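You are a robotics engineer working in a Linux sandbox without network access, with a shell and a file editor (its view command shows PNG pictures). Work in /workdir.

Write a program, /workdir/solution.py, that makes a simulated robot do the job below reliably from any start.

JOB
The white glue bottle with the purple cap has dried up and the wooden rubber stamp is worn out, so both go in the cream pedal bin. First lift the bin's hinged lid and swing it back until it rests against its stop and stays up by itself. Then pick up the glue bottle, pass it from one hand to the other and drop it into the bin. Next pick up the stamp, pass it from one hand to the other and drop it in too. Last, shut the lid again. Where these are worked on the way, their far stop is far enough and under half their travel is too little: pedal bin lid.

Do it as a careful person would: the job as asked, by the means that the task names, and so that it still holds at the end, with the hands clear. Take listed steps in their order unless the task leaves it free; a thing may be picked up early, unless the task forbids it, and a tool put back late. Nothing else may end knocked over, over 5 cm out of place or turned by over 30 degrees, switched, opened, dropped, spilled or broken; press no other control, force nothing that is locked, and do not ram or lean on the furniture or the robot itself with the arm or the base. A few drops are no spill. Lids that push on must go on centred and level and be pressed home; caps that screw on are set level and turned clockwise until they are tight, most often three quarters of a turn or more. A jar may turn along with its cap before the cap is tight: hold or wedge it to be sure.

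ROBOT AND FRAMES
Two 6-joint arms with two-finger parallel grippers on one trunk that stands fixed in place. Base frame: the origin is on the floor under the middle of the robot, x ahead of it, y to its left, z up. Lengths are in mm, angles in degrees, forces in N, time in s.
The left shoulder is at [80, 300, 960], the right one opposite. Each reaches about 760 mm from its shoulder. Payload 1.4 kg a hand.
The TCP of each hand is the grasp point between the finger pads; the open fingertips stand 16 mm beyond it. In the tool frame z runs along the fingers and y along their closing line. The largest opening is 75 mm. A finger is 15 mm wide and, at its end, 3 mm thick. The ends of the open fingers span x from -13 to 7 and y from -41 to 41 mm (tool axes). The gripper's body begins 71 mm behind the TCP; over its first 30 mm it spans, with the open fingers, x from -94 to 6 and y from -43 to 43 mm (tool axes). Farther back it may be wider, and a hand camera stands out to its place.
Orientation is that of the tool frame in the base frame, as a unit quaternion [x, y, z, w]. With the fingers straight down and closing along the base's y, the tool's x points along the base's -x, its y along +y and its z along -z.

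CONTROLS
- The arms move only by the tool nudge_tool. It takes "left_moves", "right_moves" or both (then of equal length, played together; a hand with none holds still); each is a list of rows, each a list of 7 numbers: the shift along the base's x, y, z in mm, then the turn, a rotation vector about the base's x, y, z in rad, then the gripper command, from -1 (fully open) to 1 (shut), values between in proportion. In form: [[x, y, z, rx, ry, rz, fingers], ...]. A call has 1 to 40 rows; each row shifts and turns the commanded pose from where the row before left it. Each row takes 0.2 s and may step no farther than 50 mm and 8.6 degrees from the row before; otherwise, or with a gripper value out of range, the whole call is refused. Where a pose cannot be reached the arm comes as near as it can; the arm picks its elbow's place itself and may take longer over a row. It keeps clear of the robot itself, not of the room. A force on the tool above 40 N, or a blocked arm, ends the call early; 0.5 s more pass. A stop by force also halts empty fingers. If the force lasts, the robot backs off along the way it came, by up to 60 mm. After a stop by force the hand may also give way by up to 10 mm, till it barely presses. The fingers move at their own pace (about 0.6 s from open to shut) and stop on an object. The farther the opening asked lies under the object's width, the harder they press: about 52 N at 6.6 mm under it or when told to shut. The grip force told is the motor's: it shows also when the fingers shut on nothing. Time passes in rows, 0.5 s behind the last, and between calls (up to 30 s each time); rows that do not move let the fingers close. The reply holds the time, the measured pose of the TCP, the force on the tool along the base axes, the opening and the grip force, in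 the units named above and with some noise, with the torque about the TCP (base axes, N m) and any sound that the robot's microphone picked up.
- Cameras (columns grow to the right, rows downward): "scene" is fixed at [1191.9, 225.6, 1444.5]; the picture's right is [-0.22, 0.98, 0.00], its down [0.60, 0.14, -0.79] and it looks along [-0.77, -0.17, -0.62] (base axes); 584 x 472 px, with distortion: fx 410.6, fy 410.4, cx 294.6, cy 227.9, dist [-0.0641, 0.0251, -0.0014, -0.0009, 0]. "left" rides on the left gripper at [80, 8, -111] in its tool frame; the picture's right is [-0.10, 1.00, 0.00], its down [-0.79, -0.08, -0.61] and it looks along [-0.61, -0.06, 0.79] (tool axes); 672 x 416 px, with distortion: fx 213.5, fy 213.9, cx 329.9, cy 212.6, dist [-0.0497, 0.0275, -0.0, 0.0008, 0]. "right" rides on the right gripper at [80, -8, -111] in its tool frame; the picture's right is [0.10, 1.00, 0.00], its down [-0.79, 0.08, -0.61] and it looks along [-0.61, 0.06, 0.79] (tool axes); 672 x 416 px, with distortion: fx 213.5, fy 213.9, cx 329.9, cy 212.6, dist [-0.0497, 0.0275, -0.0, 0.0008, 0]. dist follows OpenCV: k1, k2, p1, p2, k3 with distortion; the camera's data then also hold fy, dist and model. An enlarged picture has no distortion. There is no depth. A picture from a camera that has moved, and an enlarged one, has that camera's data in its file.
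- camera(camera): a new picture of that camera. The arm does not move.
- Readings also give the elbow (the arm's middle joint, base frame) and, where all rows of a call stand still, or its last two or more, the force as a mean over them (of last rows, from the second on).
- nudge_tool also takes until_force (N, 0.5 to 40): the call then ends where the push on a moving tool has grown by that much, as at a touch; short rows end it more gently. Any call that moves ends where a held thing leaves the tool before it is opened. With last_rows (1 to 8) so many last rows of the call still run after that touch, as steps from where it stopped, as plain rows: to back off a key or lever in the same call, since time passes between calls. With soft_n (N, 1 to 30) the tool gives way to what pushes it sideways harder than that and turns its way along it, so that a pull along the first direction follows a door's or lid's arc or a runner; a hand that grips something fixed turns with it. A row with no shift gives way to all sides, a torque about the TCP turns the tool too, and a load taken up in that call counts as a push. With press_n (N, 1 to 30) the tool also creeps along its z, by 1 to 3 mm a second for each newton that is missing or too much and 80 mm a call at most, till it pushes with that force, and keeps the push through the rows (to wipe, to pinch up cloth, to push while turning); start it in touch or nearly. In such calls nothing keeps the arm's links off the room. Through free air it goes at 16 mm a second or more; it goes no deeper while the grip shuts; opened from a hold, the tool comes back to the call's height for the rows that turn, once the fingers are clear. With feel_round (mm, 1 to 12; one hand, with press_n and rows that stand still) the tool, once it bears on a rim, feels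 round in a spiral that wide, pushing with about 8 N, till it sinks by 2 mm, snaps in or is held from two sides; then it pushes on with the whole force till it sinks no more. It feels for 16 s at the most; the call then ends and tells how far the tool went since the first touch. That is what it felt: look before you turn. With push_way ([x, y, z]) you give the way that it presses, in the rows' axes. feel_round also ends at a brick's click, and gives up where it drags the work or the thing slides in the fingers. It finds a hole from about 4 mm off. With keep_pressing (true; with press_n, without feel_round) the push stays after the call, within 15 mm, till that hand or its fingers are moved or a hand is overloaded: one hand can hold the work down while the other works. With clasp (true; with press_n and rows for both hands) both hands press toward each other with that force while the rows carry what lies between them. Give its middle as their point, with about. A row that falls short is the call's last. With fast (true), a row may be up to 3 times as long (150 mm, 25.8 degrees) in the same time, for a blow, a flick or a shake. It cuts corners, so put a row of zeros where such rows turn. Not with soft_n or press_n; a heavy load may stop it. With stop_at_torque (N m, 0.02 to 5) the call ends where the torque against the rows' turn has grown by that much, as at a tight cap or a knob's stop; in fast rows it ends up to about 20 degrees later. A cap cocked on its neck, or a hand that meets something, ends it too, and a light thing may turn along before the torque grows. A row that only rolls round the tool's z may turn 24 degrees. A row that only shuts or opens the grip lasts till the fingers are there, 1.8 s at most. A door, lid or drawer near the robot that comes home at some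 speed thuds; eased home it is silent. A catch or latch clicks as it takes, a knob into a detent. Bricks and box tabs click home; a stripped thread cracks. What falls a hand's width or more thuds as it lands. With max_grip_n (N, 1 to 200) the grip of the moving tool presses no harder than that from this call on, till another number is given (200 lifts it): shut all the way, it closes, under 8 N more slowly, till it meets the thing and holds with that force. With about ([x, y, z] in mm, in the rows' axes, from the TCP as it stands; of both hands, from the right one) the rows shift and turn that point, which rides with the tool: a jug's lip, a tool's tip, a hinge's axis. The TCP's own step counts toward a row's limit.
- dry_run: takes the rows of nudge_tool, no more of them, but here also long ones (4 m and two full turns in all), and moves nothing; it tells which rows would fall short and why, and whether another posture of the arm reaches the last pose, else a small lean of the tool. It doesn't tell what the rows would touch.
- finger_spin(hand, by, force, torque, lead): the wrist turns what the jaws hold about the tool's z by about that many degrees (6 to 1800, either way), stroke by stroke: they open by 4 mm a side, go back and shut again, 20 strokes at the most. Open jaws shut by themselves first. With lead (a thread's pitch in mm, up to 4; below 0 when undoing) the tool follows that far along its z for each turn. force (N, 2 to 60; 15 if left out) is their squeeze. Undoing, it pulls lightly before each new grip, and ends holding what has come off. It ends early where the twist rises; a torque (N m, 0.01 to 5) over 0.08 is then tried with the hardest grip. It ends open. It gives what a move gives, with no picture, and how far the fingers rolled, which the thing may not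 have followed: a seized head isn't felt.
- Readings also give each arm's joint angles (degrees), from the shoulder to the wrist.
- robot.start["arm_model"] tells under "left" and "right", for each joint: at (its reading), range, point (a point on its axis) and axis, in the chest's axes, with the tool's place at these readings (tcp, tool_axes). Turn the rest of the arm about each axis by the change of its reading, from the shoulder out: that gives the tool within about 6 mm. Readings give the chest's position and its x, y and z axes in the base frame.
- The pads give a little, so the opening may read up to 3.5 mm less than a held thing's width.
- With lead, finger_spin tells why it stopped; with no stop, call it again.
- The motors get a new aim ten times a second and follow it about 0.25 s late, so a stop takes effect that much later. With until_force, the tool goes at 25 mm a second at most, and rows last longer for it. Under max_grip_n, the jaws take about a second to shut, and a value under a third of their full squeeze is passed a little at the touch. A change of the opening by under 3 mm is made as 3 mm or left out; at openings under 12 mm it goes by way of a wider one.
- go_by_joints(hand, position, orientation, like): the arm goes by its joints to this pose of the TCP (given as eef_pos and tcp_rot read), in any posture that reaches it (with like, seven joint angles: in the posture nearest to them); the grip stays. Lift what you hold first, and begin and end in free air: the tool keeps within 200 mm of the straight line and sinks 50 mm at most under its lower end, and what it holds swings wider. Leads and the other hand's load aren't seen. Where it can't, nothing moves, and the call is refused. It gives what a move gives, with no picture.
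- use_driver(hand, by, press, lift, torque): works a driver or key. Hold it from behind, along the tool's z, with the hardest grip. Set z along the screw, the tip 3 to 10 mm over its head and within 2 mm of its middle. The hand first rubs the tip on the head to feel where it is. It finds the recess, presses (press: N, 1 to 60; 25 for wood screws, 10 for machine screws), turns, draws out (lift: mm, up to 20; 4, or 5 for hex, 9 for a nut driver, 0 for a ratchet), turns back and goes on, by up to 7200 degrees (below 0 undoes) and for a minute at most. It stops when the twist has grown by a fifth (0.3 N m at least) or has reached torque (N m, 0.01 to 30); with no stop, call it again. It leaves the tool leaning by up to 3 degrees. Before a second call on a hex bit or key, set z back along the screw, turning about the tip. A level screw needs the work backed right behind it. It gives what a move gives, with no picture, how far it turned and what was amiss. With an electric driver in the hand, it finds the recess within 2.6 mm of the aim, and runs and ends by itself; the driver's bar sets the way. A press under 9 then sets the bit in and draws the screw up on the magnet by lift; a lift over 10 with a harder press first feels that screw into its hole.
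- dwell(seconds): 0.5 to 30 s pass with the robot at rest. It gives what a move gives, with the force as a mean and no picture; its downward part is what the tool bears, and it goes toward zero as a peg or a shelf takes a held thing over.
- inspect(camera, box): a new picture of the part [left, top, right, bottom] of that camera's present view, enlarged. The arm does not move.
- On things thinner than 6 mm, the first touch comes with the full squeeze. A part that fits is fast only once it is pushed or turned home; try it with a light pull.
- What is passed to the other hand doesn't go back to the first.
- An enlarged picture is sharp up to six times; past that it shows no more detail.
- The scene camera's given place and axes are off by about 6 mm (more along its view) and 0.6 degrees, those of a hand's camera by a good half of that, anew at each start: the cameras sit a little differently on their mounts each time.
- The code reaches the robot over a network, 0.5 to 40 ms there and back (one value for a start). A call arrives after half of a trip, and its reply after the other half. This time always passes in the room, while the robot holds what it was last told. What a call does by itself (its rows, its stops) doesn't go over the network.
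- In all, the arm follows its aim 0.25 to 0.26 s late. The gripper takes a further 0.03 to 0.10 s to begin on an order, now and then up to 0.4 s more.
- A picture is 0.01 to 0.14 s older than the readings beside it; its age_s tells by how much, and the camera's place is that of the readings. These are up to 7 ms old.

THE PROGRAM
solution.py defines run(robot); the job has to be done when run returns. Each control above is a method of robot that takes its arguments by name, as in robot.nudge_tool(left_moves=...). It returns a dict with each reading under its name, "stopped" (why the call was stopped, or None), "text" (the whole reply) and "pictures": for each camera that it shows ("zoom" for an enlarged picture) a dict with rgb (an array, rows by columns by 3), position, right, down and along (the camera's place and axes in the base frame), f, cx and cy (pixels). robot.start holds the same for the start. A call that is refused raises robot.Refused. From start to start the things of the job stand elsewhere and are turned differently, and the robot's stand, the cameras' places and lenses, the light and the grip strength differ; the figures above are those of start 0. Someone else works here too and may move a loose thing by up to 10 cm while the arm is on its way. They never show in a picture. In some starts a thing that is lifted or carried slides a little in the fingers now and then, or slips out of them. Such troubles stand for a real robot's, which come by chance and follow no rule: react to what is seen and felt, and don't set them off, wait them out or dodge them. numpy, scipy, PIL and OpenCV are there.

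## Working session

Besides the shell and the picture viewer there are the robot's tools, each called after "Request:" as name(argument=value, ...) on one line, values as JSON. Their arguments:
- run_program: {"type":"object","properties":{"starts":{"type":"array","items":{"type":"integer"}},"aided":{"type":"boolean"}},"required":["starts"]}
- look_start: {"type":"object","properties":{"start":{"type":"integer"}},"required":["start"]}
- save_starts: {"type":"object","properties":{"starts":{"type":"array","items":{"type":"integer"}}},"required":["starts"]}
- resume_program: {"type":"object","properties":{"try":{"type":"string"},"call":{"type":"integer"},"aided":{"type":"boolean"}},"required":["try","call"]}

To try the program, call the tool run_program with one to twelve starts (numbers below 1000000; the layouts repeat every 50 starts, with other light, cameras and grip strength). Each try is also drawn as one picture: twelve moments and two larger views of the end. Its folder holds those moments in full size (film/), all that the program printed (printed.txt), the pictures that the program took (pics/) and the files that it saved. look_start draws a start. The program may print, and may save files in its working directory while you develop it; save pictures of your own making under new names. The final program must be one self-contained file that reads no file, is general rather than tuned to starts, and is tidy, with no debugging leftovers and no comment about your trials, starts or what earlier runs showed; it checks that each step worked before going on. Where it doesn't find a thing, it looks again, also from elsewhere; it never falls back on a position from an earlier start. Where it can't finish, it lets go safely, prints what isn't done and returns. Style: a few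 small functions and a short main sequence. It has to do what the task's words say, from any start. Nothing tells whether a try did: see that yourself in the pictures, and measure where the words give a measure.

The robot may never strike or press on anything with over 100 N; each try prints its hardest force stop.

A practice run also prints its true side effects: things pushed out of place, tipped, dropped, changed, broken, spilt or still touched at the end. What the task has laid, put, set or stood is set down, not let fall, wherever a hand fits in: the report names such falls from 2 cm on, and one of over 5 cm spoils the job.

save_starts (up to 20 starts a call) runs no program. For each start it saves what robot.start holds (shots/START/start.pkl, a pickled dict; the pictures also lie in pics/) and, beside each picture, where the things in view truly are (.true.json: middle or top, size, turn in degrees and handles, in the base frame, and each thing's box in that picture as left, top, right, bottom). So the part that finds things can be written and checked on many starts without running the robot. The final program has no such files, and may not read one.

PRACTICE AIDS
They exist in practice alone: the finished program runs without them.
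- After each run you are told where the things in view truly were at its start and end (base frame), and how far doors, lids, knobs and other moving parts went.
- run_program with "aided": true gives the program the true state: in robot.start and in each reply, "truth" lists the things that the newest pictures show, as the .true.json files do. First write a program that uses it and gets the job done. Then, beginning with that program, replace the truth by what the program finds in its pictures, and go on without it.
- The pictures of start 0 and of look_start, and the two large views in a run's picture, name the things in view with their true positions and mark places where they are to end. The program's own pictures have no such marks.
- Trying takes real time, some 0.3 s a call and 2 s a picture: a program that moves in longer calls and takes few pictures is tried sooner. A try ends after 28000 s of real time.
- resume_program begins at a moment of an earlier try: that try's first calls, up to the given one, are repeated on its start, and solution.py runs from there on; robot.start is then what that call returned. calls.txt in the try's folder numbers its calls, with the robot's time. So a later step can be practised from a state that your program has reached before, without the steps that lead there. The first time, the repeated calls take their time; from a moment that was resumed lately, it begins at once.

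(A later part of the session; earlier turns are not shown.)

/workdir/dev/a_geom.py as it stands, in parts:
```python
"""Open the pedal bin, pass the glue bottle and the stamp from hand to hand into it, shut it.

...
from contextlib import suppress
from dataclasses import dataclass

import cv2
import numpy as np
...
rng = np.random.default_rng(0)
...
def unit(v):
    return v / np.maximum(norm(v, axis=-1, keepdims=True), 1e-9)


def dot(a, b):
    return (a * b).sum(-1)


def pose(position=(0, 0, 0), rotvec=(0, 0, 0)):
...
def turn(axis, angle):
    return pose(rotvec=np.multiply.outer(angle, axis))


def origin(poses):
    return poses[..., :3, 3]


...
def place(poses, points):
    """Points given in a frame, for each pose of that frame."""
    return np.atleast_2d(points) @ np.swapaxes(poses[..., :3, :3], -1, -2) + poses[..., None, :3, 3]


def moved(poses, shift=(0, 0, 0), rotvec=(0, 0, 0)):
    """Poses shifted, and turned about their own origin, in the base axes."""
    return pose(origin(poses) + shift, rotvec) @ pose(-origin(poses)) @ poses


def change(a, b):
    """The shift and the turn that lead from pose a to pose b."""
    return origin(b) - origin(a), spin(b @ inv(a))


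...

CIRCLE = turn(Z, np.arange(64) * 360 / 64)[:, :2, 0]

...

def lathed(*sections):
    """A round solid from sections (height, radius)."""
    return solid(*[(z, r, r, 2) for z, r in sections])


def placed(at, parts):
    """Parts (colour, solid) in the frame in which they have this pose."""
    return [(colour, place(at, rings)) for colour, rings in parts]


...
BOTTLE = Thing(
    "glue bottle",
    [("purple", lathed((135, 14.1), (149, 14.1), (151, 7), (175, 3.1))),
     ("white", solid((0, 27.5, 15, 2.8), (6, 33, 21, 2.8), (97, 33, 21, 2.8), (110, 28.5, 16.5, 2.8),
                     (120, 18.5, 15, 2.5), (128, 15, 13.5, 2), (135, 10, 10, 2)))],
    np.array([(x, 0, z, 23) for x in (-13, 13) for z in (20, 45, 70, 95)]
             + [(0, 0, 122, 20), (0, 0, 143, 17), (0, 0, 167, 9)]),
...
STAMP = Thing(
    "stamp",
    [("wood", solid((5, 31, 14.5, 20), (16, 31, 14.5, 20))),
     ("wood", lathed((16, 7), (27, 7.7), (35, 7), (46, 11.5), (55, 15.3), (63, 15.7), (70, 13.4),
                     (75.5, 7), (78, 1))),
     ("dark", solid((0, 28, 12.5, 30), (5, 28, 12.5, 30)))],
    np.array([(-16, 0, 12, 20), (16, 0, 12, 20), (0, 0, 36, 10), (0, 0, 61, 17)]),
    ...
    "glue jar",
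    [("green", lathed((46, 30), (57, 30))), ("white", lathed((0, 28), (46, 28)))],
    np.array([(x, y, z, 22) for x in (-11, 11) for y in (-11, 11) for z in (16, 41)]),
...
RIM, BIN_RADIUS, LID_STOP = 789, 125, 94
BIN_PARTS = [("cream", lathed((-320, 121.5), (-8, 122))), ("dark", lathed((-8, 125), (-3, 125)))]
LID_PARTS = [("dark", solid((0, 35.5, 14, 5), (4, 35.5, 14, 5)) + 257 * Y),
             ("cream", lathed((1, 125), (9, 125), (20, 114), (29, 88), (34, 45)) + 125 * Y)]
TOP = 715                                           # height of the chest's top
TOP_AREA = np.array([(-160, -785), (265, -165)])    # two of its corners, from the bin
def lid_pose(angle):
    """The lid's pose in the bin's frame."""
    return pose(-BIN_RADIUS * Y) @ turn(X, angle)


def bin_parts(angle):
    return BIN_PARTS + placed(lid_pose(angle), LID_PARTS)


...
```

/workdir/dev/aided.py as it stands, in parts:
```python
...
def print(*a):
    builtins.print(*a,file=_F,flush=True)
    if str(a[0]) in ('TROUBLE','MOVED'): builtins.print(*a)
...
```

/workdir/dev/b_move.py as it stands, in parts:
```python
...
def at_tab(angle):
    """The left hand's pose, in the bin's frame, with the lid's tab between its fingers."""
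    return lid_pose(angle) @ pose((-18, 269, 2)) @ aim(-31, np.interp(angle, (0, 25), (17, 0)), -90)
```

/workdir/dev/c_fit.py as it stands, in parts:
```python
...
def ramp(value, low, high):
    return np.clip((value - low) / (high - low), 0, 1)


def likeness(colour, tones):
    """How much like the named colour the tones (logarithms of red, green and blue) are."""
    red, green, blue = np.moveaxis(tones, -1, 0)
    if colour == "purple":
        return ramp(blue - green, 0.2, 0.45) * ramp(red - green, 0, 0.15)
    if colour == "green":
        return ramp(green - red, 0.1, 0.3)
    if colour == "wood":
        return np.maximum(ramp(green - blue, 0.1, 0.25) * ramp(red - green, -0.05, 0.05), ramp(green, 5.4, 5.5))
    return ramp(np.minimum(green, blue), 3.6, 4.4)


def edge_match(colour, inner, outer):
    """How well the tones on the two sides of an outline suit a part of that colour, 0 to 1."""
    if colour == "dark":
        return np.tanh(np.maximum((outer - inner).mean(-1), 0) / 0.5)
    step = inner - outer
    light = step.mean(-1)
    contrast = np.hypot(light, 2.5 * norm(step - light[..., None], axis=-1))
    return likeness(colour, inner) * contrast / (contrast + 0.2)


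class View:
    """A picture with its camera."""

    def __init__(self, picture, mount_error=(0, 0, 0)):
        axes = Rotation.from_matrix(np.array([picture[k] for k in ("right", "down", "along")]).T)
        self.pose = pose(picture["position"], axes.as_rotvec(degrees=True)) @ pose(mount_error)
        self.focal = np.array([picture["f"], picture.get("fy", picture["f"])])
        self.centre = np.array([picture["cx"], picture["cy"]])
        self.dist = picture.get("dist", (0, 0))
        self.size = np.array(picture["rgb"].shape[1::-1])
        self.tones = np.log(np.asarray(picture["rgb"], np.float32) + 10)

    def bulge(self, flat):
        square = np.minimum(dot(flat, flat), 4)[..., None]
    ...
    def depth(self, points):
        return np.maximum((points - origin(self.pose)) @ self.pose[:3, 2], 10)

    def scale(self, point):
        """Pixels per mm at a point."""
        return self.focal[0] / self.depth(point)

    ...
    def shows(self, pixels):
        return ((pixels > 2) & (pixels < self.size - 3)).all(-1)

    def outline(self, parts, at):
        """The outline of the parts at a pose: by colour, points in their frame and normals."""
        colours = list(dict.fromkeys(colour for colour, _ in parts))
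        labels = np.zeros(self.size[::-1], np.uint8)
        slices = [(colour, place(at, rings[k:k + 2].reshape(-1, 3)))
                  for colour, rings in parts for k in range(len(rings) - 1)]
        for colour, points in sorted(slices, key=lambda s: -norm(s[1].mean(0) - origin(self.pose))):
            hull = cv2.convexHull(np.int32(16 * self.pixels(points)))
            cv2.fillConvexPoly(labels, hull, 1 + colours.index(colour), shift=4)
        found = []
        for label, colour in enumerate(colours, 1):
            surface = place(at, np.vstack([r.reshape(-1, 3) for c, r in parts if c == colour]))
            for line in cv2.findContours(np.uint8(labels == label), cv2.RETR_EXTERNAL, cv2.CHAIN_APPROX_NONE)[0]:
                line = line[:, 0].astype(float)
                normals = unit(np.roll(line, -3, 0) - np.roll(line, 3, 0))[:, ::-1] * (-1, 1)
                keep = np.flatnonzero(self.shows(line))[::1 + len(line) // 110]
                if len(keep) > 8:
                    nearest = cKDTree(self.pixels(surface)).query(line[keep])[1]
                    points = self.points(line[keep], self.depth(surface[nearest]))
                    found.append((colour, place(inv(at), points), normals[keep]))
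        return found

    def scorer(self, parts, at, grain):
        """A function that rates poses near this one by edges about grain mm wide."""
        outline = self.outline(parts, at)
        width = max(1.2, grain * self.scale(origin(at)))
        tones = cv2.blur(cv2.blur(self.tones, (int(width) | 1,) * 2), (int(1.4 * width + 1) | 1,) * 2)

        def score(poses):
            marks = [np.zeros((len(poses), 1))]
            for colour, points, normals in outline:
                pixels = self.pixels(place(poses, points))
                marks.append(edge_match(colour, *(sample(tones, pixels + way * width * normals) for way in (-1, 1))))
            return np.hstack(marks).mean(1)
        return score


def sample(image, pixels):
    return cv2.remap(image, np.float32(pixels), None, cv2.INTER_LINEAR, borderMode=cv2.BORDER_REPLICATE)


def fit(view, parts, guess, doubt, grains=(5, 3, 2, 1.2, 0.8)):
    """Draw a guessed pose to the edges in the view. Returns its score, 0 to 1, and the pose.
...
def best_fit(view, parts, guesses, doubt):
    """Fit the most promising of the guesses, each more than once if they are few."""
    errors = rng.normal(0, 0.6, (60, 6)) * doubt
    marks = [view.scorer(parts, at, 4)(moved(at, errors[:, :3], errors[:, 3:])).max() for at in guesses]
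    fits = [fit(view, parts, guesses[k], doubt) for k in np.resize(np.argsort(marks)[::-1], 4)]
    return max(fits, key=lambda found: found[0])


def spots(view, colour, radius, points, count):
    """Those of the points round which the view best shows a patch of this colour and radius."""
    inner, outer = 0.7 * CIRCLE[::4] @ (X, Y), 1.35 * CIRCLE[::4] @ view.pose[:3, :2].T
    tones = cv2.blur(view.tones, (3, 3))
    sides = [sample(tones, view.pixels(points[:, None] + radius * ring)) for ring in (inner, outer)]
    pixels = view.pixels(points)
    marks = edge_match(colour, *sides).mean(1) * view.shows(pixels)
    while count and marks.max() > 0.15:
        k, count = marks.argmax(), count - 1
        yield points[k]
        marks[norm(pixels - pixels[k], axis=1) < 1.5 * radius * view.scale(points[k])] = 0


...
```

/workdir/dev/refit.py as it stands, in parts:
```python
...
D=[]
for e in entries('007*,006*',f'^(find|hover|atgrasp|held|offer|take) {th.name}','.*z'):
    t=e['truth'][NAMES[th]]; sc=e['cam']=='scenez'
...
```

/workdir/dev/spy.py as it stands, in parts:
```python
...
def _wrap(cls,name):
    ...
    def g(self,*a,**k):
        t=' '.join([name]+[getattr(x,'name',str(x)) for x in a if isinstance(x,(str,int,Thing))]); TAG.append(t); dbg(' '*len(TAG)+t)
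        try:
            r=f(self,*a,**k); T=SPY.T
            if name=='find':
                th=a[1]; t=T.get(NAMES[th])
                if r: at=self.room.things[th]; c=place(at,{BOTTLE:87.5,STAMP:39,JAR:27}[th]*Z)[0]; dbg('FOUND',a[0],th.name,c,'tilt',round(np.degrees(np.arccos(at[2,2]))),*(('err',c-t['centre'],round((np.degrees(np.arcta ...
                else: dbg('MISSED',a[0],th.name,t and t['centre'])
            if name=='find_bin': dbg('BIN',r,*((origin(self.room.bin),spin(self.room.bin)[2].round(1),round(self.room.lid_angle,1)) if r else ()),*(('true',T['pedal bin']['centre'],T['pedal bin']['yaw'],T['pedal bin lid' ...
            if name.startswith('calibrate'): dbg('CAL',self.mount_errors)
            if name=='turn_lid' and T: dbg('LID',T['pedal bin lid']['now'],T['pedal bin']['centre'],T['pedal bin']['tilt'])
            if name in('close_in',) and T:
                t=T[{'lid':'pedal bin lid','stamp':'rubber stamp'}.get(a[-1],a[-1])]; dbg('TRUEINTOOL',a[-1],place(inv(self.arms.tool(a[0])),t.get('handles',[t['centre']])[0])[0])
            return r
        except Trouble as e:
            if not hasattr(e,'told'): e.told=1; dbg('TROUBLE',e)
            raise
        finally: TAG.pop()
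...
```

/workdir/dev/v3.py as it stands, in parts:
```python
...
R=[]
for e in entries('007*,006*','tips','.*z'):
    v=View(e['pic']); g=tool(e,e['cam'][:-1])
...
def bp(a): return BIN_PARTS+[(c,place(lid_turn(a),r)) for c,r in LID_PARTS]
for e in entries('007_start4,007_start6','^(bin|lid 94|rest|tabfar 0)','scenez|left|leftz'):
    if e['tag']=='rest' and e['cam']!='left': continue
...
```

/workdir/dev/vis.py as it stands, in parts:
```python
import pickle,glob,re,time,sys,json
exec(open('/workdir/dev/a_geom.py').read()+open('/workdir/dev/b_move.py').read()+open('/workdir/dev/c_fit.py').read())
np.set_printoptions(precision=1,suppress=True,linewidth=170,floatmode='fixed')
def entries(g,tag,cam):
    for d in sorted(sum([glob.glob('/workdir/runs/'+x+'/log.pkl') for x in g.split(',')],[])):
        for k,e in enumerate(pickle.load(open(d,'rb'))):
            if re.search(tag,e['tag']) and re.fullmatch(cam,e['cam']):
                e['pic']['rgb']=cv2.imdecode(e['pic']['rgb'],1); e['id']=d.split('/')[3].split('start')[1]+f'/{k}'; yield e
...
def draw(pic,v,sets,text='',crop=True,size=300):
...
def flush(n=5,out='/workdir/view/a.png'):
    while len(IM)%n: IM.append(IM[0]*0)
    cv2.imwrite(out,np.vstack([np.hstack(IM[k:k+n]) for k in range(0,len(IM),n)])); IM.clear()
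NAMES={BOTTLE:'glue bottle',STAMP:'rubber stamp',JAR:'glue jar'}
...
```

```bash
cd /workdir/dev && sed -i "s/np.arccos(at\[2,2\])/np.arccos(min(1,at[2,2]))/" spy.py && cat > f.py <<'E'
exec(open('vis.py').read())
# f.py cols size run:idx,idx ...
for a in sys.argv[3:]:
    r,ks=a.split(':'); L=pickle.load(open(glob.glob(f'/workdir/runs/{r.replace("/","_start")}/log.pkl')[0],'rb'))
    for k in ks.split(','):
        e=L[int(k.rstrip('w'))]; p=dict(e['pic']); p['rgb']=cv2.imdecode(p['rgb'],1); v=View(p,e['err'])
        draw(p,v,[(f['parts'],f['at'],c) for f,c in zip(e['fits'],(G,RED,RED,RED))],f'{r}:{k} '+' '.join('%.2f'%f['score'] for f in e['fits']),crop='w' not in k,size=int(sys.argv[2]))
flush(int(sys.argv[1]))
E
python3 f.py 4 380 008/52:13,15,17,48,8,63,36,34
```

```text
(no output)
```

View /workdir/view/a.png

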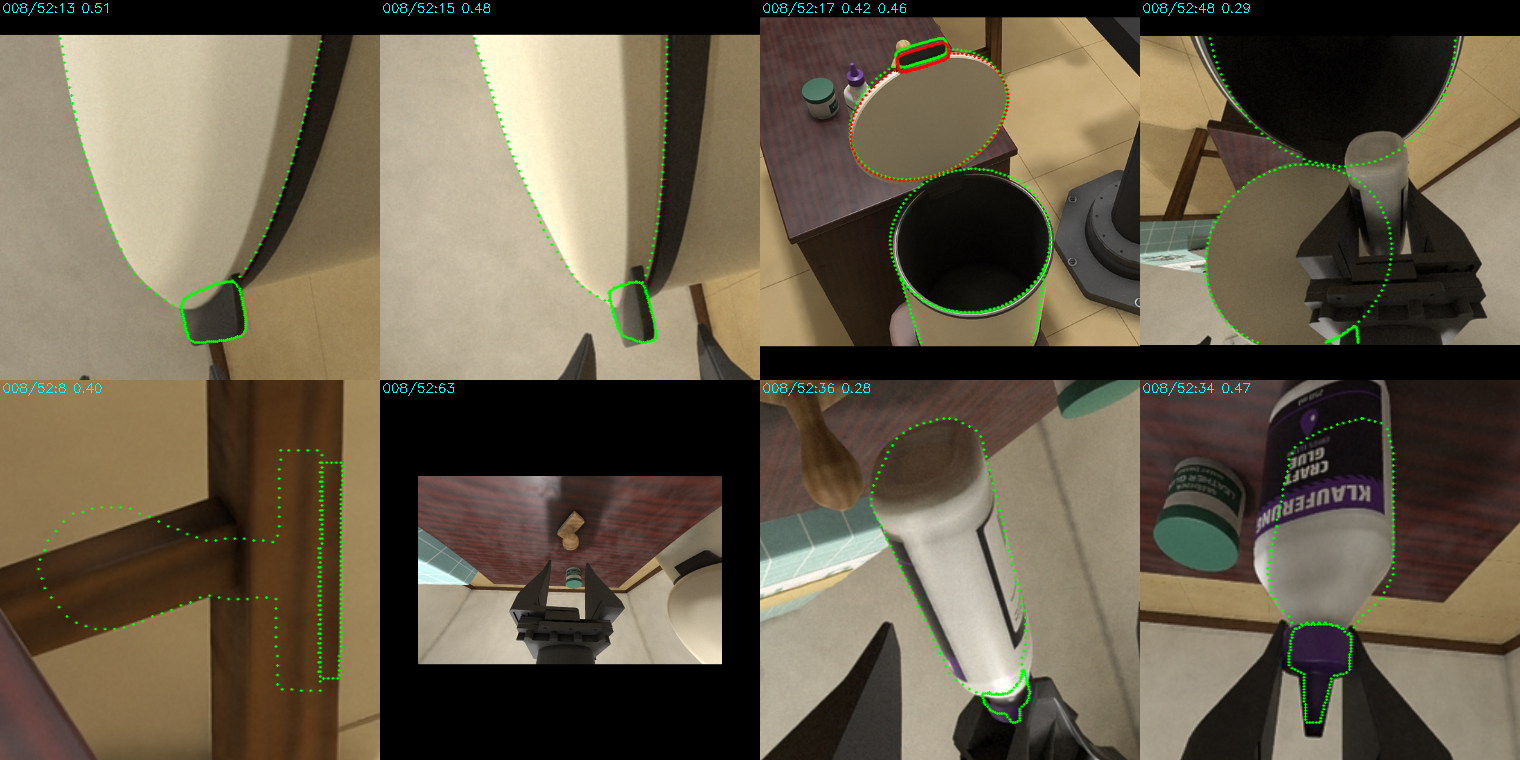

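```bash
cd /workdir/dev && python3 - <<'E'
s=open('c_fit.py').read()
a=s.index('    def outline('); b=s.index('def sample(')
s=s[:a]+'''    def outline(self, parts, at):
        """The outline of the parts at a pose: by colour, points in their frame and normals."""
        colours = np.concatenate([[colour] * len(faces) for colour, faces in parts])
        faces = place(at, np.vstack([faces for _, faces in parts]))
        middles, corners = faces.mean(1), np.int32(16 * self.pixels(faces))
        rays = middles - origin(self.pose)
        front = np.flatnonzero(dot(np.cross(faces[:, 2] - faces[:, 0], faces[:, 3] - faces[:, 1]), rays) < 0)
        shown = np.full(self.size[::-1], -1, np.int16)
        for k in front[np.argsort(-norm(rays[front], axis=1))].tolist():
            cv2.fillConvexPoly(shown, corners[k], k, shift=4)
        found = []
        for colour in np.unique(colours):
            region = np.uint8(np.r_[colours == colour, False]).take(shown)
            for line in cv2.findContours(region, cv2.RETR_EXTERNAL, cv2.CHAIN_APPROX_NONE)[0]:
                line = line[:, 0]
                normals = unit(np.roll(line, -4, 0) - np.roll(line, 4, 0))[:, ::-1] * (-1, 1)
                keep = np.flatnonzero(self.shows(line))[::2 + len(line) // 130]
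                if len(keep) > 8:
                    depths = self.depth(middles[shown[line[keep, 1], line[keep, 0]]])
                    found.append((colour, place(inv(at), self.points(line[keep], depths)), normals[keep]))
        return found

    def scorer(self, parts, at, grain):
        """A function that rates poses near this one by edges about grain mm wide."""
        outline = self.outline(parts, at)
        width = max(1.2, grain * self.scale(origin(at)))
        tones = self.blurred(int(width) | 1, int(1.4 * width + 1) | 1)

        def score(poses):
            marks = [np.zeros((len(poses), 1))]
            for colour, points, normals in outline:
                pixels = self.pixels(place(poses, points))
                inner, outer, before, after = (sample(tones, pixels + sign * width * way)
                                               for way in (normals, normals[:, ::-1] * (1, -1)) for sign in (-1, 1))
                marks.append(edge_match(colour, inner, outer, KT * contrast(before, after) + K0))
            return np.hstack(marks).mean(1)
        return score


'''+s[b:]
a=s.index('def edge_match('); b=s.index('class View')
s=s[:a]+'''KT, K0 = 1.5, 0.08
def contrast(a, b):
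    """The difference between tones; a change of hue counts more than one of light."""
    red, green, blue = np.moveaxis(a - b, -1, 0)
    return np.sqrt(green ** 2 + 3 * (red - green) ** 2 + 3 * (blue - green) ** 2)


def edge_match(colour, inner, outer, clutter):
    """How well the tones on the two sides of an outline suit a part of that colour, 0 to 1."""
    step = contrast(inner, outer)
    suits = ramp(outer[..., 1] - inner[..., 1], 0, 0.3) if colour == "dark" else likeness(colour, inner)
    return suits * step / (step + clutter)


'''+s[b:]
s=s.replace('''np.float32) + 10)
''','''np.float32) + 10)
        self.blurred = cache(lambda a, b: cv2.blur(cv2.blur(self.tones, (a, a)), (b, b)))
''')
s=s.replace("edge_match(colour, *sides).mean(1)","edge_match(colour, *sides, 0.2).mean(1)")
open('c_fit.py','w').write(s)

s=open('a_geom.py').read()
s=s.replace("from dataclasses import dataclass\n","from dataclasses import dataclass\nfrom functools import cache\n")
a=s.index('CIRCLE = '); b=s.index('def lathed(')
s=s[:a]+'''CIRCLE = turn(Z, np.arange(0, 360, 9))[:, :2, 0]


def solid(*sections):
    """The faces of a surface through sections (height, half length, half width, squareness)."""
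    rings = np.array([np.insert(CIRCLE / norm(CIRCLE, power, axis=1)[:, None] * (a, b), 2, z, 1)
                      for z, a, b, power in sections])
    ahead = np.roll(rings, -1, 1)
    return np.stack([rings[:-1], ahead[:-1], ahead[1:], rings[1:]], 2).reshape(-1, 4, 3)


'''+s[b:]
s=s.replace("place(at, rings)) for colour, rings in parts","place(at, faces)) for colour, faces in parts")
s=s.replace("lathed((135, 14.1), (149, 14.1), (151, 7), (175, 3.1))","lathed((135, 10), (135, 14.1), (149, 14.1), (151, 7), (175, 3.1), (175, 0))")
s=s.replace('''solid((0, 27.5, 15, 2.8), (6, 33, 21, 2.8), (97, 33, 21, 2.8), (110, 28.5, 16.5, 2.8),
                     (120, 18.5, 15, 2.5), (128, 15, 13.5, 2), (135, 10, 10, 2))''','''solid((0, 0, 0, 2), (0, 27.5, 15, 2.8), (6, 33, 21, 2.8), (50, 33, 21, 2.8),
                     (97, 33, 21, 2.8), (110, 28.5, 16.5, 2.8), (120, 18.5, 15, 2.5),
                     (128, 15, 13.5, 2), (135, 10, 10, 2))''')
s=s.replace("solid((5, 31, 14.5, 20), (16, 31, 14.5, 20))","slab(5, 16, 31, 14.5, 20)").replace("solid((0, 28, 12.5, 30), (5, 28, 12.5, 30))","slab(0, 5, 28, 12.5, 30)")
s=s.replace("lathed((46, 30), (57, 30))","lathed((46, 30), (57, 30), (57, 0))").replace("(78, 1)","(78, 0)")
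s=s.replace('def placed(','''def slab(bottom, top, *section):
    return solid((bottom, 0, 0, 2), (bottom, *section), (top, *section), (top, 0, 0, 2))


def placed(''')
s=s.replace("lathed((-320, 121.5), (-8, 122))","lathed((-320, 121.5), (-120, 122), (-8, 122))").replace("lathed((-8, 125), (-3, 125))","lathed((-8, 125), (-3, 125), (-3, 105), (-3, 0))")
s=s.replace("solid((0, 35.5, 14, 5), (4, 35.5, 14, 5)) + 257 * Y","slab(0, 4, 35.5, 12, 8) + 259 * Y").replace("lathed((1, 125), (9, 125), (20, 114), (29, 88), (34, 45))","lathed((1, 0), (1, 105), (1, 125), (9, 125), (20, 114), (29, 88), (34, 45), (35, 0))")
open('a_geom.py','w').write(s)
E
cat > v4.py <<'E'
exec(open('vis.py').read())
for e in entries('007_start4,007_start6','^(lid 94|tabfar|offer stamp)','scenez|leftz'):
    v=View(e['pic']); t0=time.time()
    if 'stamp' in e['tag']: P=STAMP.parts; g=e['guess']
    else: P=bin_parts(e['truth']['pedal bin lid']['now']); g=pose([*e['truth']['pedal bin']['centre'][:2],RIM])
    s,at=best_fit(v,P,[g],(12,12,5,.5,.5,2) if e['cam']=='scenez' else (9,9,9,3,3,3)); print(e['id'],e['tag'],round(s,2),*change(g,at),round(time.time()-t0,1)); draw(e['pic'],v,[(P,at,G)],e['tag'],size=360)
flush(4)
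E
python3 v4.py
```

```text
4/9 tabfar 0 0.61 [-15.9   2.7   0.2] [ 2.4 -3.8 -5.1] 0.7
4/16 lid 94 0.62 [-9.2 12.1  1.6] [0.4 0.3 2.0] 0.7
4/30 offer stamp 0.74 [-7.0 -3.2  5.0] [ 2.2 -2.0 -5.0] 0.6
4/34 tabfar 94 0.5 [-1.3 -6.4  2.8] [ 0.2  2.5 -2.1] 0.4
6/9 tabfar 0 0.6 [-10.4  -3.6  -1.9] [-0.6  1.3 -4.5] 0.6
6/16 lid 94 0.57 [  7.2  -2.7 -10.7] [-0.1 -0.1 -0.2] 0.8
6/30 offer stamp 0.75 [ 5.0  3.9 -7.0] [ 4.2 -0.6 -1.7] 0.6
6/34 tabfar 94 0.57 [-4.2  8.0 -6.5] [ 1.3 -1.1  1.8] 0.5
```

View /workdir/view/a.png

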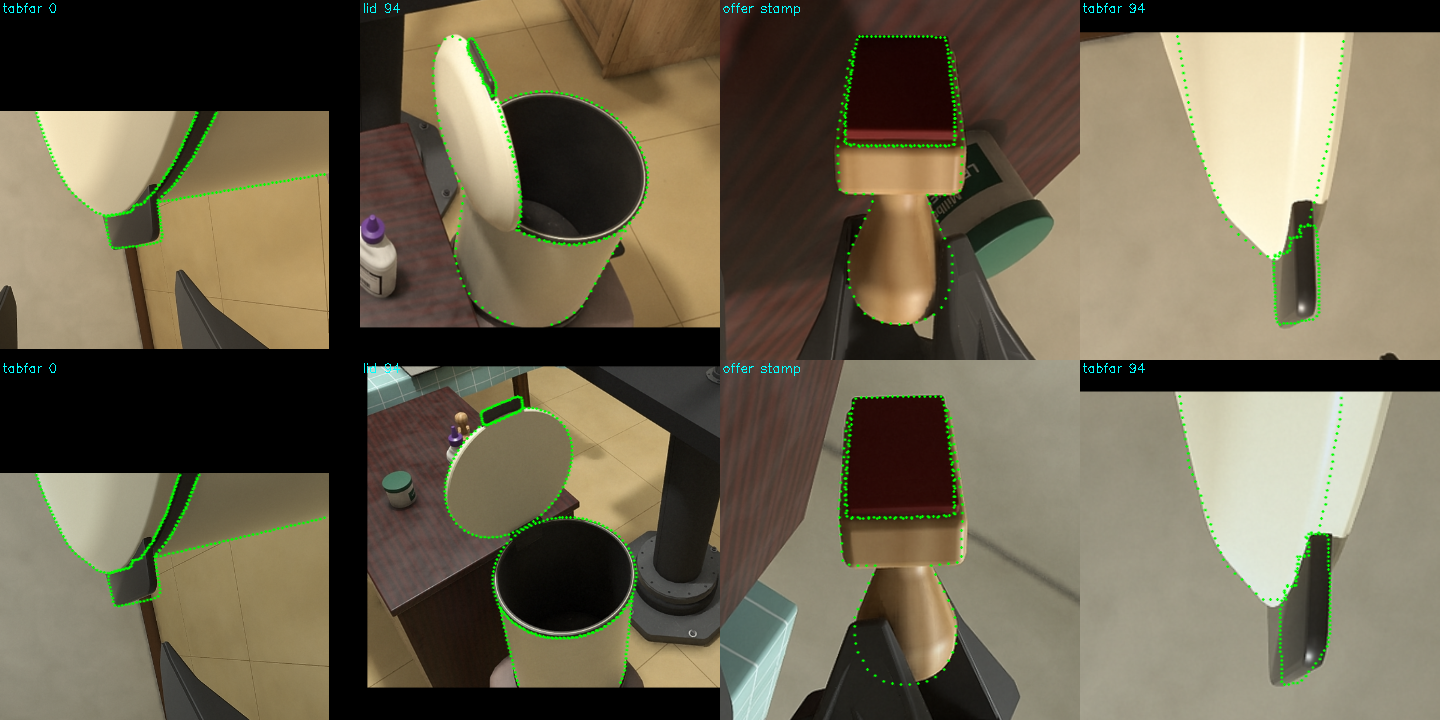

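```bash
cd /workdir/dev && cat > refit3.py <<'E'
exec(open('vis.py').read())
cv2.setNumThreads(1)
name=sys.argv[1]; D=[]
if name=='bin':
    P=dict(ta=35.5,t1=146,tw=15,tz0=0,tp=8,lz0=-3.5,lz1=7,l1=120,l2=110,z3=26,z4=30.5,rb0=121.5,rb1=122,rr=125,rz0=-12,rz1=-4)
    def mk(p,a):
        lid=[("dark", slab(p['tz0'],4-p['tz0'],p['ta'],p['tw'],p['tp'])+(125+p['t1']-p['tw'])*Y),("cream", lathed((p['lz0'],0),(p['lz0'],108),(p['lz0'],125),(p['lz1'],125),(13,p['l1']),(19,p['l2']),(p['z3'],85),(p['z4'],45),(p['z4']+1,0))+125*Y)]
        return [("cream", lathed((-320,p['rb0']),(-120,p['rb1']),(p['rz0'],p['rb1']))),("dark", lathed((p['rz0'],p['rr']),(p['rz1'],p['rr']),(p['rz1'],108),(-200,0)))]+placed(lid_pose(a),lid)
    for e in entries('007*,006*','^(bin|lid 94|rest|tabfar|tabnear)','scenez|left|leftz'):
        if rng.random()<.5: continue
        g=pose([*e['truth']['pedal bin']['centre'][:2],RIM]); a=e['truth']['pedal bin lid']['now']; o=at_tab(a) if 'tab' in e['tag'] else pose()
        D.append(dict(a=a,v=View(e['pic']),o=inv(o),g=g@o,d=(12,12,10,.5,.5,2) if e['cam']=='scenez' else (8,8,8,3,3,3),tag=e['tag']+e['cam']))
else:
    th=dict(stamp=STAMP,bottle=BOTTLE)[name]
    if name=='stamp':
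        P=dict(rz=5,ra=28,rb=12.5,bb=14.5,bz=16,bp=20,r0=7.5,r1=7.5,r2=7.5,r3=11.5,r4=15.3,r5=15.7,r6=13.4,r7=7)
        def mk(p,a): return [("wood", slab(p['rz'],p['bz'],31,p['bb'],p['bp'])),("wood",lathed((p['bz'],p['r0']),(27,p['r1']),(35,p['r2']),(46,p['r3']),(55,p['r4']),(63,p['r5']),(70,p['r6']),(75.5,p['r7']),(78,0))),("dark",slab(0,p['rz'],p['ra'],p['rb'],30))]
    else:
        P=dict(c0=135,c1=149,cr=14.3,c2=151,cn=7,ct=3.1,a0=27.5,b0=16,z1=6,pw=2.8,z2=97,a3=28.5,b3=17,a4=18.5,b4=14,a5=13,b5=12.5,rn=11)
        def mk(p,a): return [("purple", lathed((p['c0'],10),(p['c0'],p['cr']),(p['c1'],p['cr']),(p['c2'],p['cn']),(175,p['ct']),(175,0))),("white", solid((0,0,0,2),(0,p['a0'],p['b0'],p['pw']),(p['z1'],33,21,p['pw']),(50,33,21,p['pw']),(p['z2'],33,21,p['pw']),(110,p['a3'],p['b3'],p['pw']),(120,p['a4'],p['b4'],2.5),(128,p['a5'],p['b5'],2),(p['c0'],p['rn'],p['rn'],2)))]
    for e in entries('007*,006*',f'^(find|hover|atgrasp|held|offer|take) {th.name}','.*z'):
        t=e['truth'][NAMES[th]]; sc=e['cam']=='scenez'
        if not sc and rng.random()<.4: continue
        g=e['guess'] if not sc else pose([*t['centre'][:2],TOP],t['yaw']*Z); o=pose((th.foot if e['cam']=='leftz' else th.head)*Z)
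        D.append(dict(a=0,v=View(e['pic']),o=inv(o),g=g@o,d=(12,12,10,.3,.3,5) if sc else (8,8,8,3,3,6),tag=e['tag']))
J=np.r_[np.zeros((1,6)),rng.normal(size=(50,6))*(.5,.5,.5,.2,.2,.2)]
def total(p):
    M={a:mk(p,a) for a in {d['a'] for d in D}}
    return np.mean([np.sort(d['v'].scorer(placed(d['o'],M[d['a']]),d['at'],.6)(d['near']))[-3:].mean() for d in D])
t0=time.time()
for it in range(7):
    for d in D:
        pp=placed(d['o'],mk(P,d['a']))
        d['at']=max([fit(d['v'],pp,d['g'],d['d'])]+([fit(d['v'],pp,d['at'],np.array(d['d'])/4,(1.5,1,.8))] if it else []),key=lambda r:r[0])[1]
        d['near']=moved(d['at'],J[:,:3],J[:,3:]); d['v'].blurred.cache_clear()
    b=total(P)
    for k in P:
        st=(1 if it<3 else .5)*(.2 if k=='pw' else 2 if k in('tp','bp','z2') else .4 if k in ('cr','r5','ct','tz0') else 1)
        for sg in (-1,1):
            ok=False
            for _ in range(3):
                q=dict(P); q[k]+=sg*st; s=total(q)
                if s<=b: break
                P,b,ok=q,s,True
            if ok: break
    if it in(0,3,6) or time.time()-t0>int(sys.argv[2]): print(it,round(b,4),round(time.time()-t0),{k:round(x,1) for k,x in P.items()},flush=True)
    if time.time()-t0>int(sys.argv[2]): break
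for t in sorted({d['tag'] for d in D}):
    c=np.array([np.r_[change(d['g'],d['at'])] for d in D if d['tag']==t]); print(t,len(c),c.mean(0),c.std(0))
E
export OMP_NUM_THREADS=1 OPENBLAS_NUM_THREADS=1; python3 refit3.py bin 460 > /tmp/a.txt & (python3 refit3.py bottle 220; python3 refit3.py stamp 220) > /tmp/b.txt; wait; cat /tmp/a.txt /tmp/b.txt | tr -d "'" | tr -s ' '
```

```text
0 0.6191 23 {ta: 35.5, t1: 145, tw: 15, tz0: 0, tp: 8, lz0: -2.5, lz1: 7, l1: 117, l2: 111, z3: 27, z4: 32.5, rb0: 121.5, rb1: 122, rr: 125, rz0: -12, rz1: -6}
3 0.647 124 {ta: 35.5, t1: 145, tw: 15, tz0: 0, tp: 8, lz0: -2.5, lz1: 7, l1: 117, l2: 111, z3: 27, z4: 36.5, rb0: 122.5, rb1: 122, rr: 125, rz0: -12, rz1: -8.5}
6 0.651 212 {ta: 35.5, t1: 145, tw: 15, tz0: 0, tp: 7.0, lz0: -2.5, lz1: 7, l1: 117.5, l2: 111, z3: 27.5, z4: 37.0, rb0: 122.5, rb1: 122, rr: 125, rz0: -12, rz1: -11.0}
binscenez 9 [-1.0 0.7 -0.9 -0.1 0.0 -0.2] [7.5 7.3 5.6 0.3 0.2 0.3]
lid 94left 9 [ 2.1 -1.3 -1.9 0.5 -0.1 -1.2] [ 5.0 14.0 12.8 2.6 2.2 1.4]
lid 94scenez 5 [ -0.9 -2.5 -10.1 0.1 -0.3 -0.3] [5.1 4.0 4.6 0.3 0.3 1.0]
restleft 7 [ 0.4 -2.0 -2.0 -0.1 0.1 -0.7] [4.6 8.2 9.8 2.5 2.1 1.5]
tabfar 0leftz 9 [-4.3 0.4 2.2 0.5 -0.3 -0.5] [5.9 3.7 6.3 3.0 2.8 0.9]
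tabfar 94leftz 8 [ 0.6 -2.1 0.1 -0.5 0.6 -0.6] [4.6 4.1 6.6 2.0 1.8 1.0]
tabnear 0leftz 6 [-4.7 -0.2 1.3 0.5 0.1 -0.8] [9.6 2.4 7.7 1.6 2.4 0.9]
tabnear 94leftz 6 [ 0.7 -1.3 -0.3 -0.2 1.3 -0.4] [6.7 3.0 5.3 2.0 1.9 2.0]
0 0.5507 15 {c0: 135, c1: 148, cr: 13.9, c2: 151, cn: 7, ct: 3.1, a0: 24.5, b0: 16, z1: 6, pw: 2.8, z2: 97, a3: 28.5, b3: 17, a4: 20.5, b4: 15, a5: 13, b5: 13.5, rn: 11}
3 0.5753 75 {c0: 135, c1: 149, cr: 13.9, c2: 150, cn: 7, ct: 3.1, a0: 20.5, b0: 16, z1: 6, pw: 2.8, z2: 99, a3: 26.5, b3: 16, a4: 19.5, b4: 15, a5: 14, b5: 13.5, rn: 9.5}
6 0.5771 132 {c0: 135, c1: 149, cr: 13.9, c2: 149.5, cn: 7, ct: 3.1, a0: 19.5, b0: 15.5, z1: 6, pw: 2.7, z2: 99, a3: 27.0, b3: 16, a4: 19.5, b4: 15, a5: 13.5, b5: 13.5, rn: 8.0}
atgrasp glue bottle 5 [ 6.7 4.1 -5.6 -0.7 0.4 -1.3] [5.1 5.3 4.7 1.7 2.2 2.2]
find glue bottle 14 [-0.9 1.0 -4.7 -0.1 -0.0 -0.9] [7.5 6.8 5.6 0.1 0.2 1.9]
held glue bottle 6 [ 4.2 3.6 -1.7 -0.5 0.5 0.3] [3.3 3.2 4.4 1.3 1.5 2.3]
hover glue bottle 9 [ 4.7 2.8 -4.2 -0.0 0.1 0.9] [3.7 6.2 4.3 1.5 2.3 1.3]
offer glue bottle 8 [ 3.5 -5.3 4.1 -1.6 1.1 -1.6] [10.8 12.6 11.4 4.5 2.1 2.7]
take glue bottle 8 [0.8 0.2 0.1 0.0 3.0 1.7] [8.5 4.2 9.5 2.8 3.2 2.1]
0 0.6599 15 {rz: 5, ra: 28, rb: 12.5, bb: 14.5, bz: 16, bp: 24, r0: 8.5, r1: 8.5, r2: 6.5, r3: 11.5, r4: 15.3, r5: 15.7, r6: 13.4, r7: 7}
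3 0.6634 75 {rz: 5, ra: 28, rb: 12.5, bb: 14.5, bz: 16, bp: 28, r0: 8.0, r1: 8.0, r2: 7.0, r3: 11.5, r4: 15.3, r5: 15.5, r6: 13.9, r7: 6.5}
6 0.666 132 {rz: 5, ra: 27.5, rb: 12.5, bb: 14.5, bz: 16, bp: 29.0, r0: 6.0, r1: 8.0, r2: 7.0, r3: 11.0, r4: 14.8, r5: 15.7, r6: 13.9, r7: 7.0}
atgrasp stamp 5 [ 4.7 2.2 -1.6 -0.8 0.7 0.2] [3.4 3.3 2.7 2.0 1.5 2.4]
find stamp 14 [ 1.0 5.0 0.6 0.0 -0.0 -0.1] [9.4 5.7 7.5 0.1 0.1 0.6]
held stamp 10 [ 1.9 0.8 -1.5 0.9 0.2 -0.2] [3.2 2.9 3.3 2.9 1.6 1.3]
hover stamp 7 [ 4.6 1.8 -3.2 0.2 1.7 0.1] [4.0 3.6 3.7 1.7 1.9 3.0]
offer stamp 5 [ 1.9 -0.3 -2.3 -1.8 -0.5 -0.9] [10.5 6.1 9.7 2.5 2.8 2.2]
take stamp 8 [ 2.1 -1.4 -1.6 -1.2 0.1 -0.5] [7.1 6.3 5.9 2.2 2.3 1.9]
```

```bash
cd /workdir/dev && python3 - <<'E'
s=open('a_geom.py').read()
a=s.index('    [("purple"'); b=s.index('    np.array([(x, 0, z, 23)')
s=s[:a]+'''    [("purple", lathed((135, 10), (135, 14), (149, 14), (150.5, 7), (175, 3.1), (175, 0))),
     ("white", solid((0, 0, 0, 2), (0, 24, 16, 2.7), (6, 33, 21, 2.7), (50, 33, 21, 2.7),
                     (99, 33, 21, 2.7), (110, 27, 16.5, 2.7), (120, 19.5, 15, 2.5),
                     (128, 13.5, 13, 2), (135, 10, 10, 2)))],
'''+s[b:]
s=s.replace("slab(5, 16, 31, 14.5, 20)","slab(5, 16, 31, 14.5, 25)")
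a=s.index('BIN_PARTS ='); b=s.index('TOP = 715')
s=s[:a]+'''BIN_PARTS = [("cream", lathed((-320, 122), (-120, 122), (-12, 122))),
             ("dark", lathed((-12, 125), (-4, 125), (-4, 108), (-200, 0)))]
LID_PARTS = [("dark", slab(0, 4, 35.5, 15, 8) + 255.5 * Y),
             ("cream", lathed((-2.5, 0), (-2.5, 108), (-2.5, 125), (7, 125), (13, 118), (19, 111),
                              (27, 85), (33, 45), (35, 0)) + 125 * Y)]
'''+s[b:]
open('a_geom.py','w').write(s)
E
cat > v2.py <<'E'
exec(open('vis.py').read())
for e in entries(sys.argv[1],sys.argv[2],'.*z'):
    th=[t for t in NAMES if e['tag'].endswith(t.name)][0]; t=e['truth'][NAMES[th]]
    g=e['guess'] if e['cam']!='scenez' else pose([*t['centre'][:2],TOP],t['yaw']*Z)
    o=pose((th.foot if e['cam']=='leftz' else th.head)*Z); P=placed(inv(o),th.parts); g=g@o
    v=View(e['pic']); t0=time.time(); s,at=best_fit(v,P,[g],(12,12,5,.1,.1,10) if e['cam']=='scenez' else (8,8,8,3,3,8))
    print(e['id'],e['tag'],round(s,2),*change(g,at),round(time.time()-t0,2)); draw(e['pic'],v,[(P,at,G)],e['id']+e['tag'],size=int(sys.argv[4]))
flush(int(sys.argv[3]))
E
python3 v2.py '007_start7,007_start13' '^(hover|atgrasp|held|take) glue b' 4 380
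```

```text
13/19 hover glue bottle 0.66 [7.7 5.6 0.7] [-0.6 -1.4 -0.7] 0.53
13/20 atgrasp glue bottle 0.63 [5.0 5.6 1.3] [-1.0 -1.5  1.6] 0.64
13/21 held glue bottle 0.42 [3.7 3.7 2.9] [-0.7 -1.6  0.0] 0.67
13/23 take glue bottle 0.4 [11.9 -0.4 13.2] [2.2 0.1 4.0] 0.55
7/19 hover glue bottle 0.78 [  4.6  -4.4 -11.2] [-0.3  2.3  0.6] 0.64
7/20 atgrasp glue bottle 0.75 [  9.2  -5.9 -10.6] [-0.4  2.8  0.7] 0.66
7/21 held glue bottle 0.68 [ 6.1  9.3 -5.7] [-2.8  0.7  2.1] 0.68
7/23 take glue bottle 0.36 [ 4.2 -9.2  5.3] [-1.8  4.7  8.2] 0.55
```

View /workdir/view/a.png

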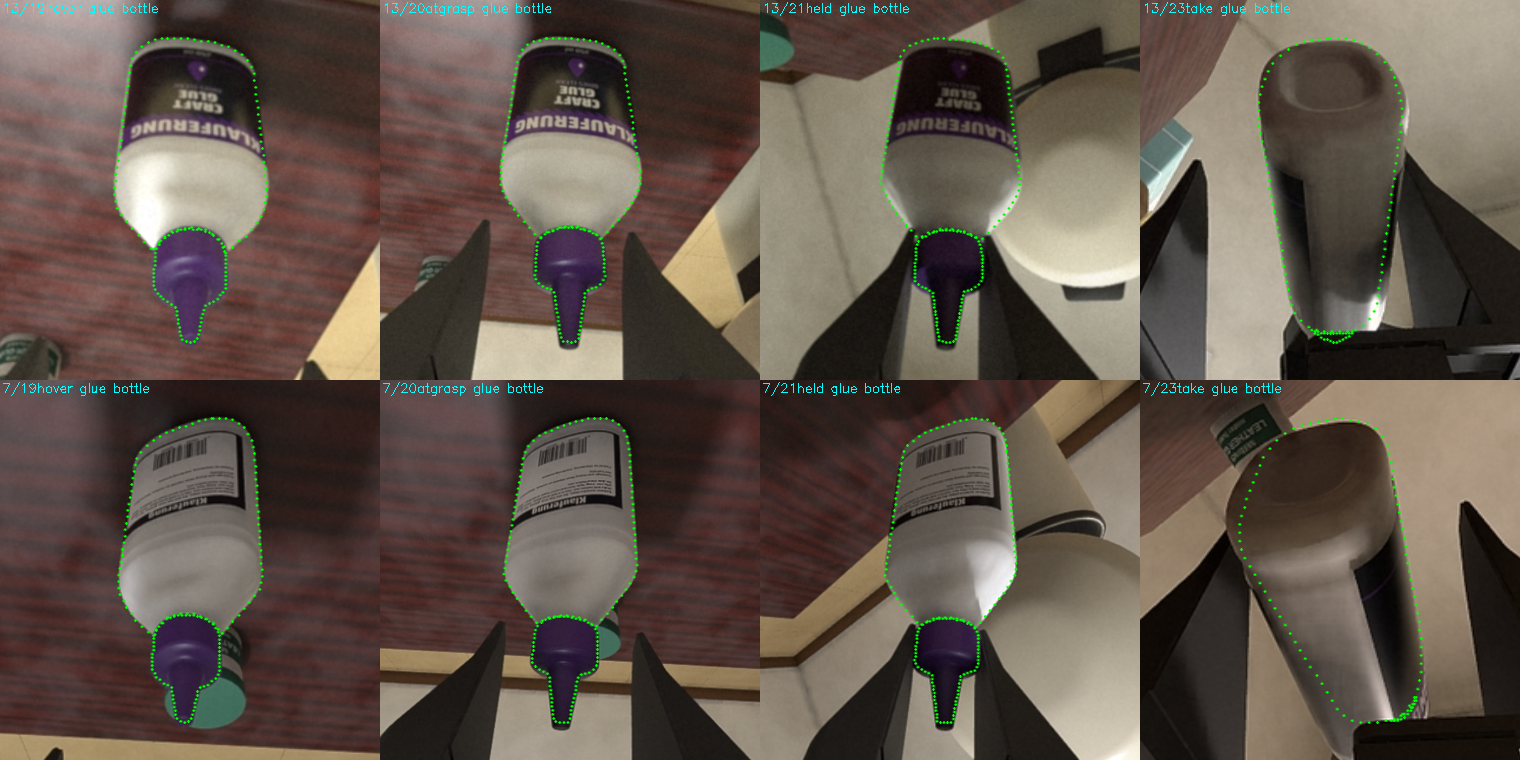

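```bash
cd /workdir/dev && python3 - <<'E'
s=open('c_fit.py').read()
s=s.replace('''    return ramp(np.minimum(green, blue), 3.6, 4.4)''','''    return ramp(np.minimum(green, blue), 3.6 if colour == "cream" else 0, 4.4)''')
open('c_fit.py','w').write(s)
E
python3 v2.py '007*,006*' '^offer glue b' 6 255
```

```text
0/22 offer glue bottle 0.64 [ 8.4 -3.8 -8.0] [-3.9  1.8 -0.4] 0.58
10/22 offer glue bottle 0.54 [-2.1  3.2 -2.0] [ 0.8 -2.5  0.5] 0.56
2/22 offer glue bottle 0.42 [-2.9  3.1  2.3] [2.0 1.6 2.8] 0.52
3/22 offer glue bottle 0.48 [14.1 -1.1 -8.1] [0.5 1.4 0.6] 0.48
1/22 offer glue bottle 0.59 [-8.6  1.4 16.3] [-3.2 -2.4 -1.6] 0.49
13/22 offer glue bottle 0.49 [ 6.4  0.6 13.3] [2.0 0.1 4.1] 0.56
16/22 offer glue bottle 0.31 [  9.8 -21.5   6.1] [-1.5  4.7  5.0] 0.54
19/22 offer glue bottle 0.46 [17.6  7.8 -9.4] [ 3.3  1.6 -3.5] 0.49
4/22 offer glue bottle 0.54 [ -5.9 -14.0  -1.3] [-9.4 -1.2 -4.2] 0.56
6/22 offer glue bottle 0.46 [ 12.1   2.9 -11.9] [ 0.9 -0.2 -2.9] 0.74
7/22 offer glue bottle 0.44 [-7.9 -6.9  8.6] [-4.6  1.0  2.5] 0.76
8/22 offer glue bottle 0.44 [ -8.1 -10.5  21.7] [-2.6  1.8  2.2] 0.65
```

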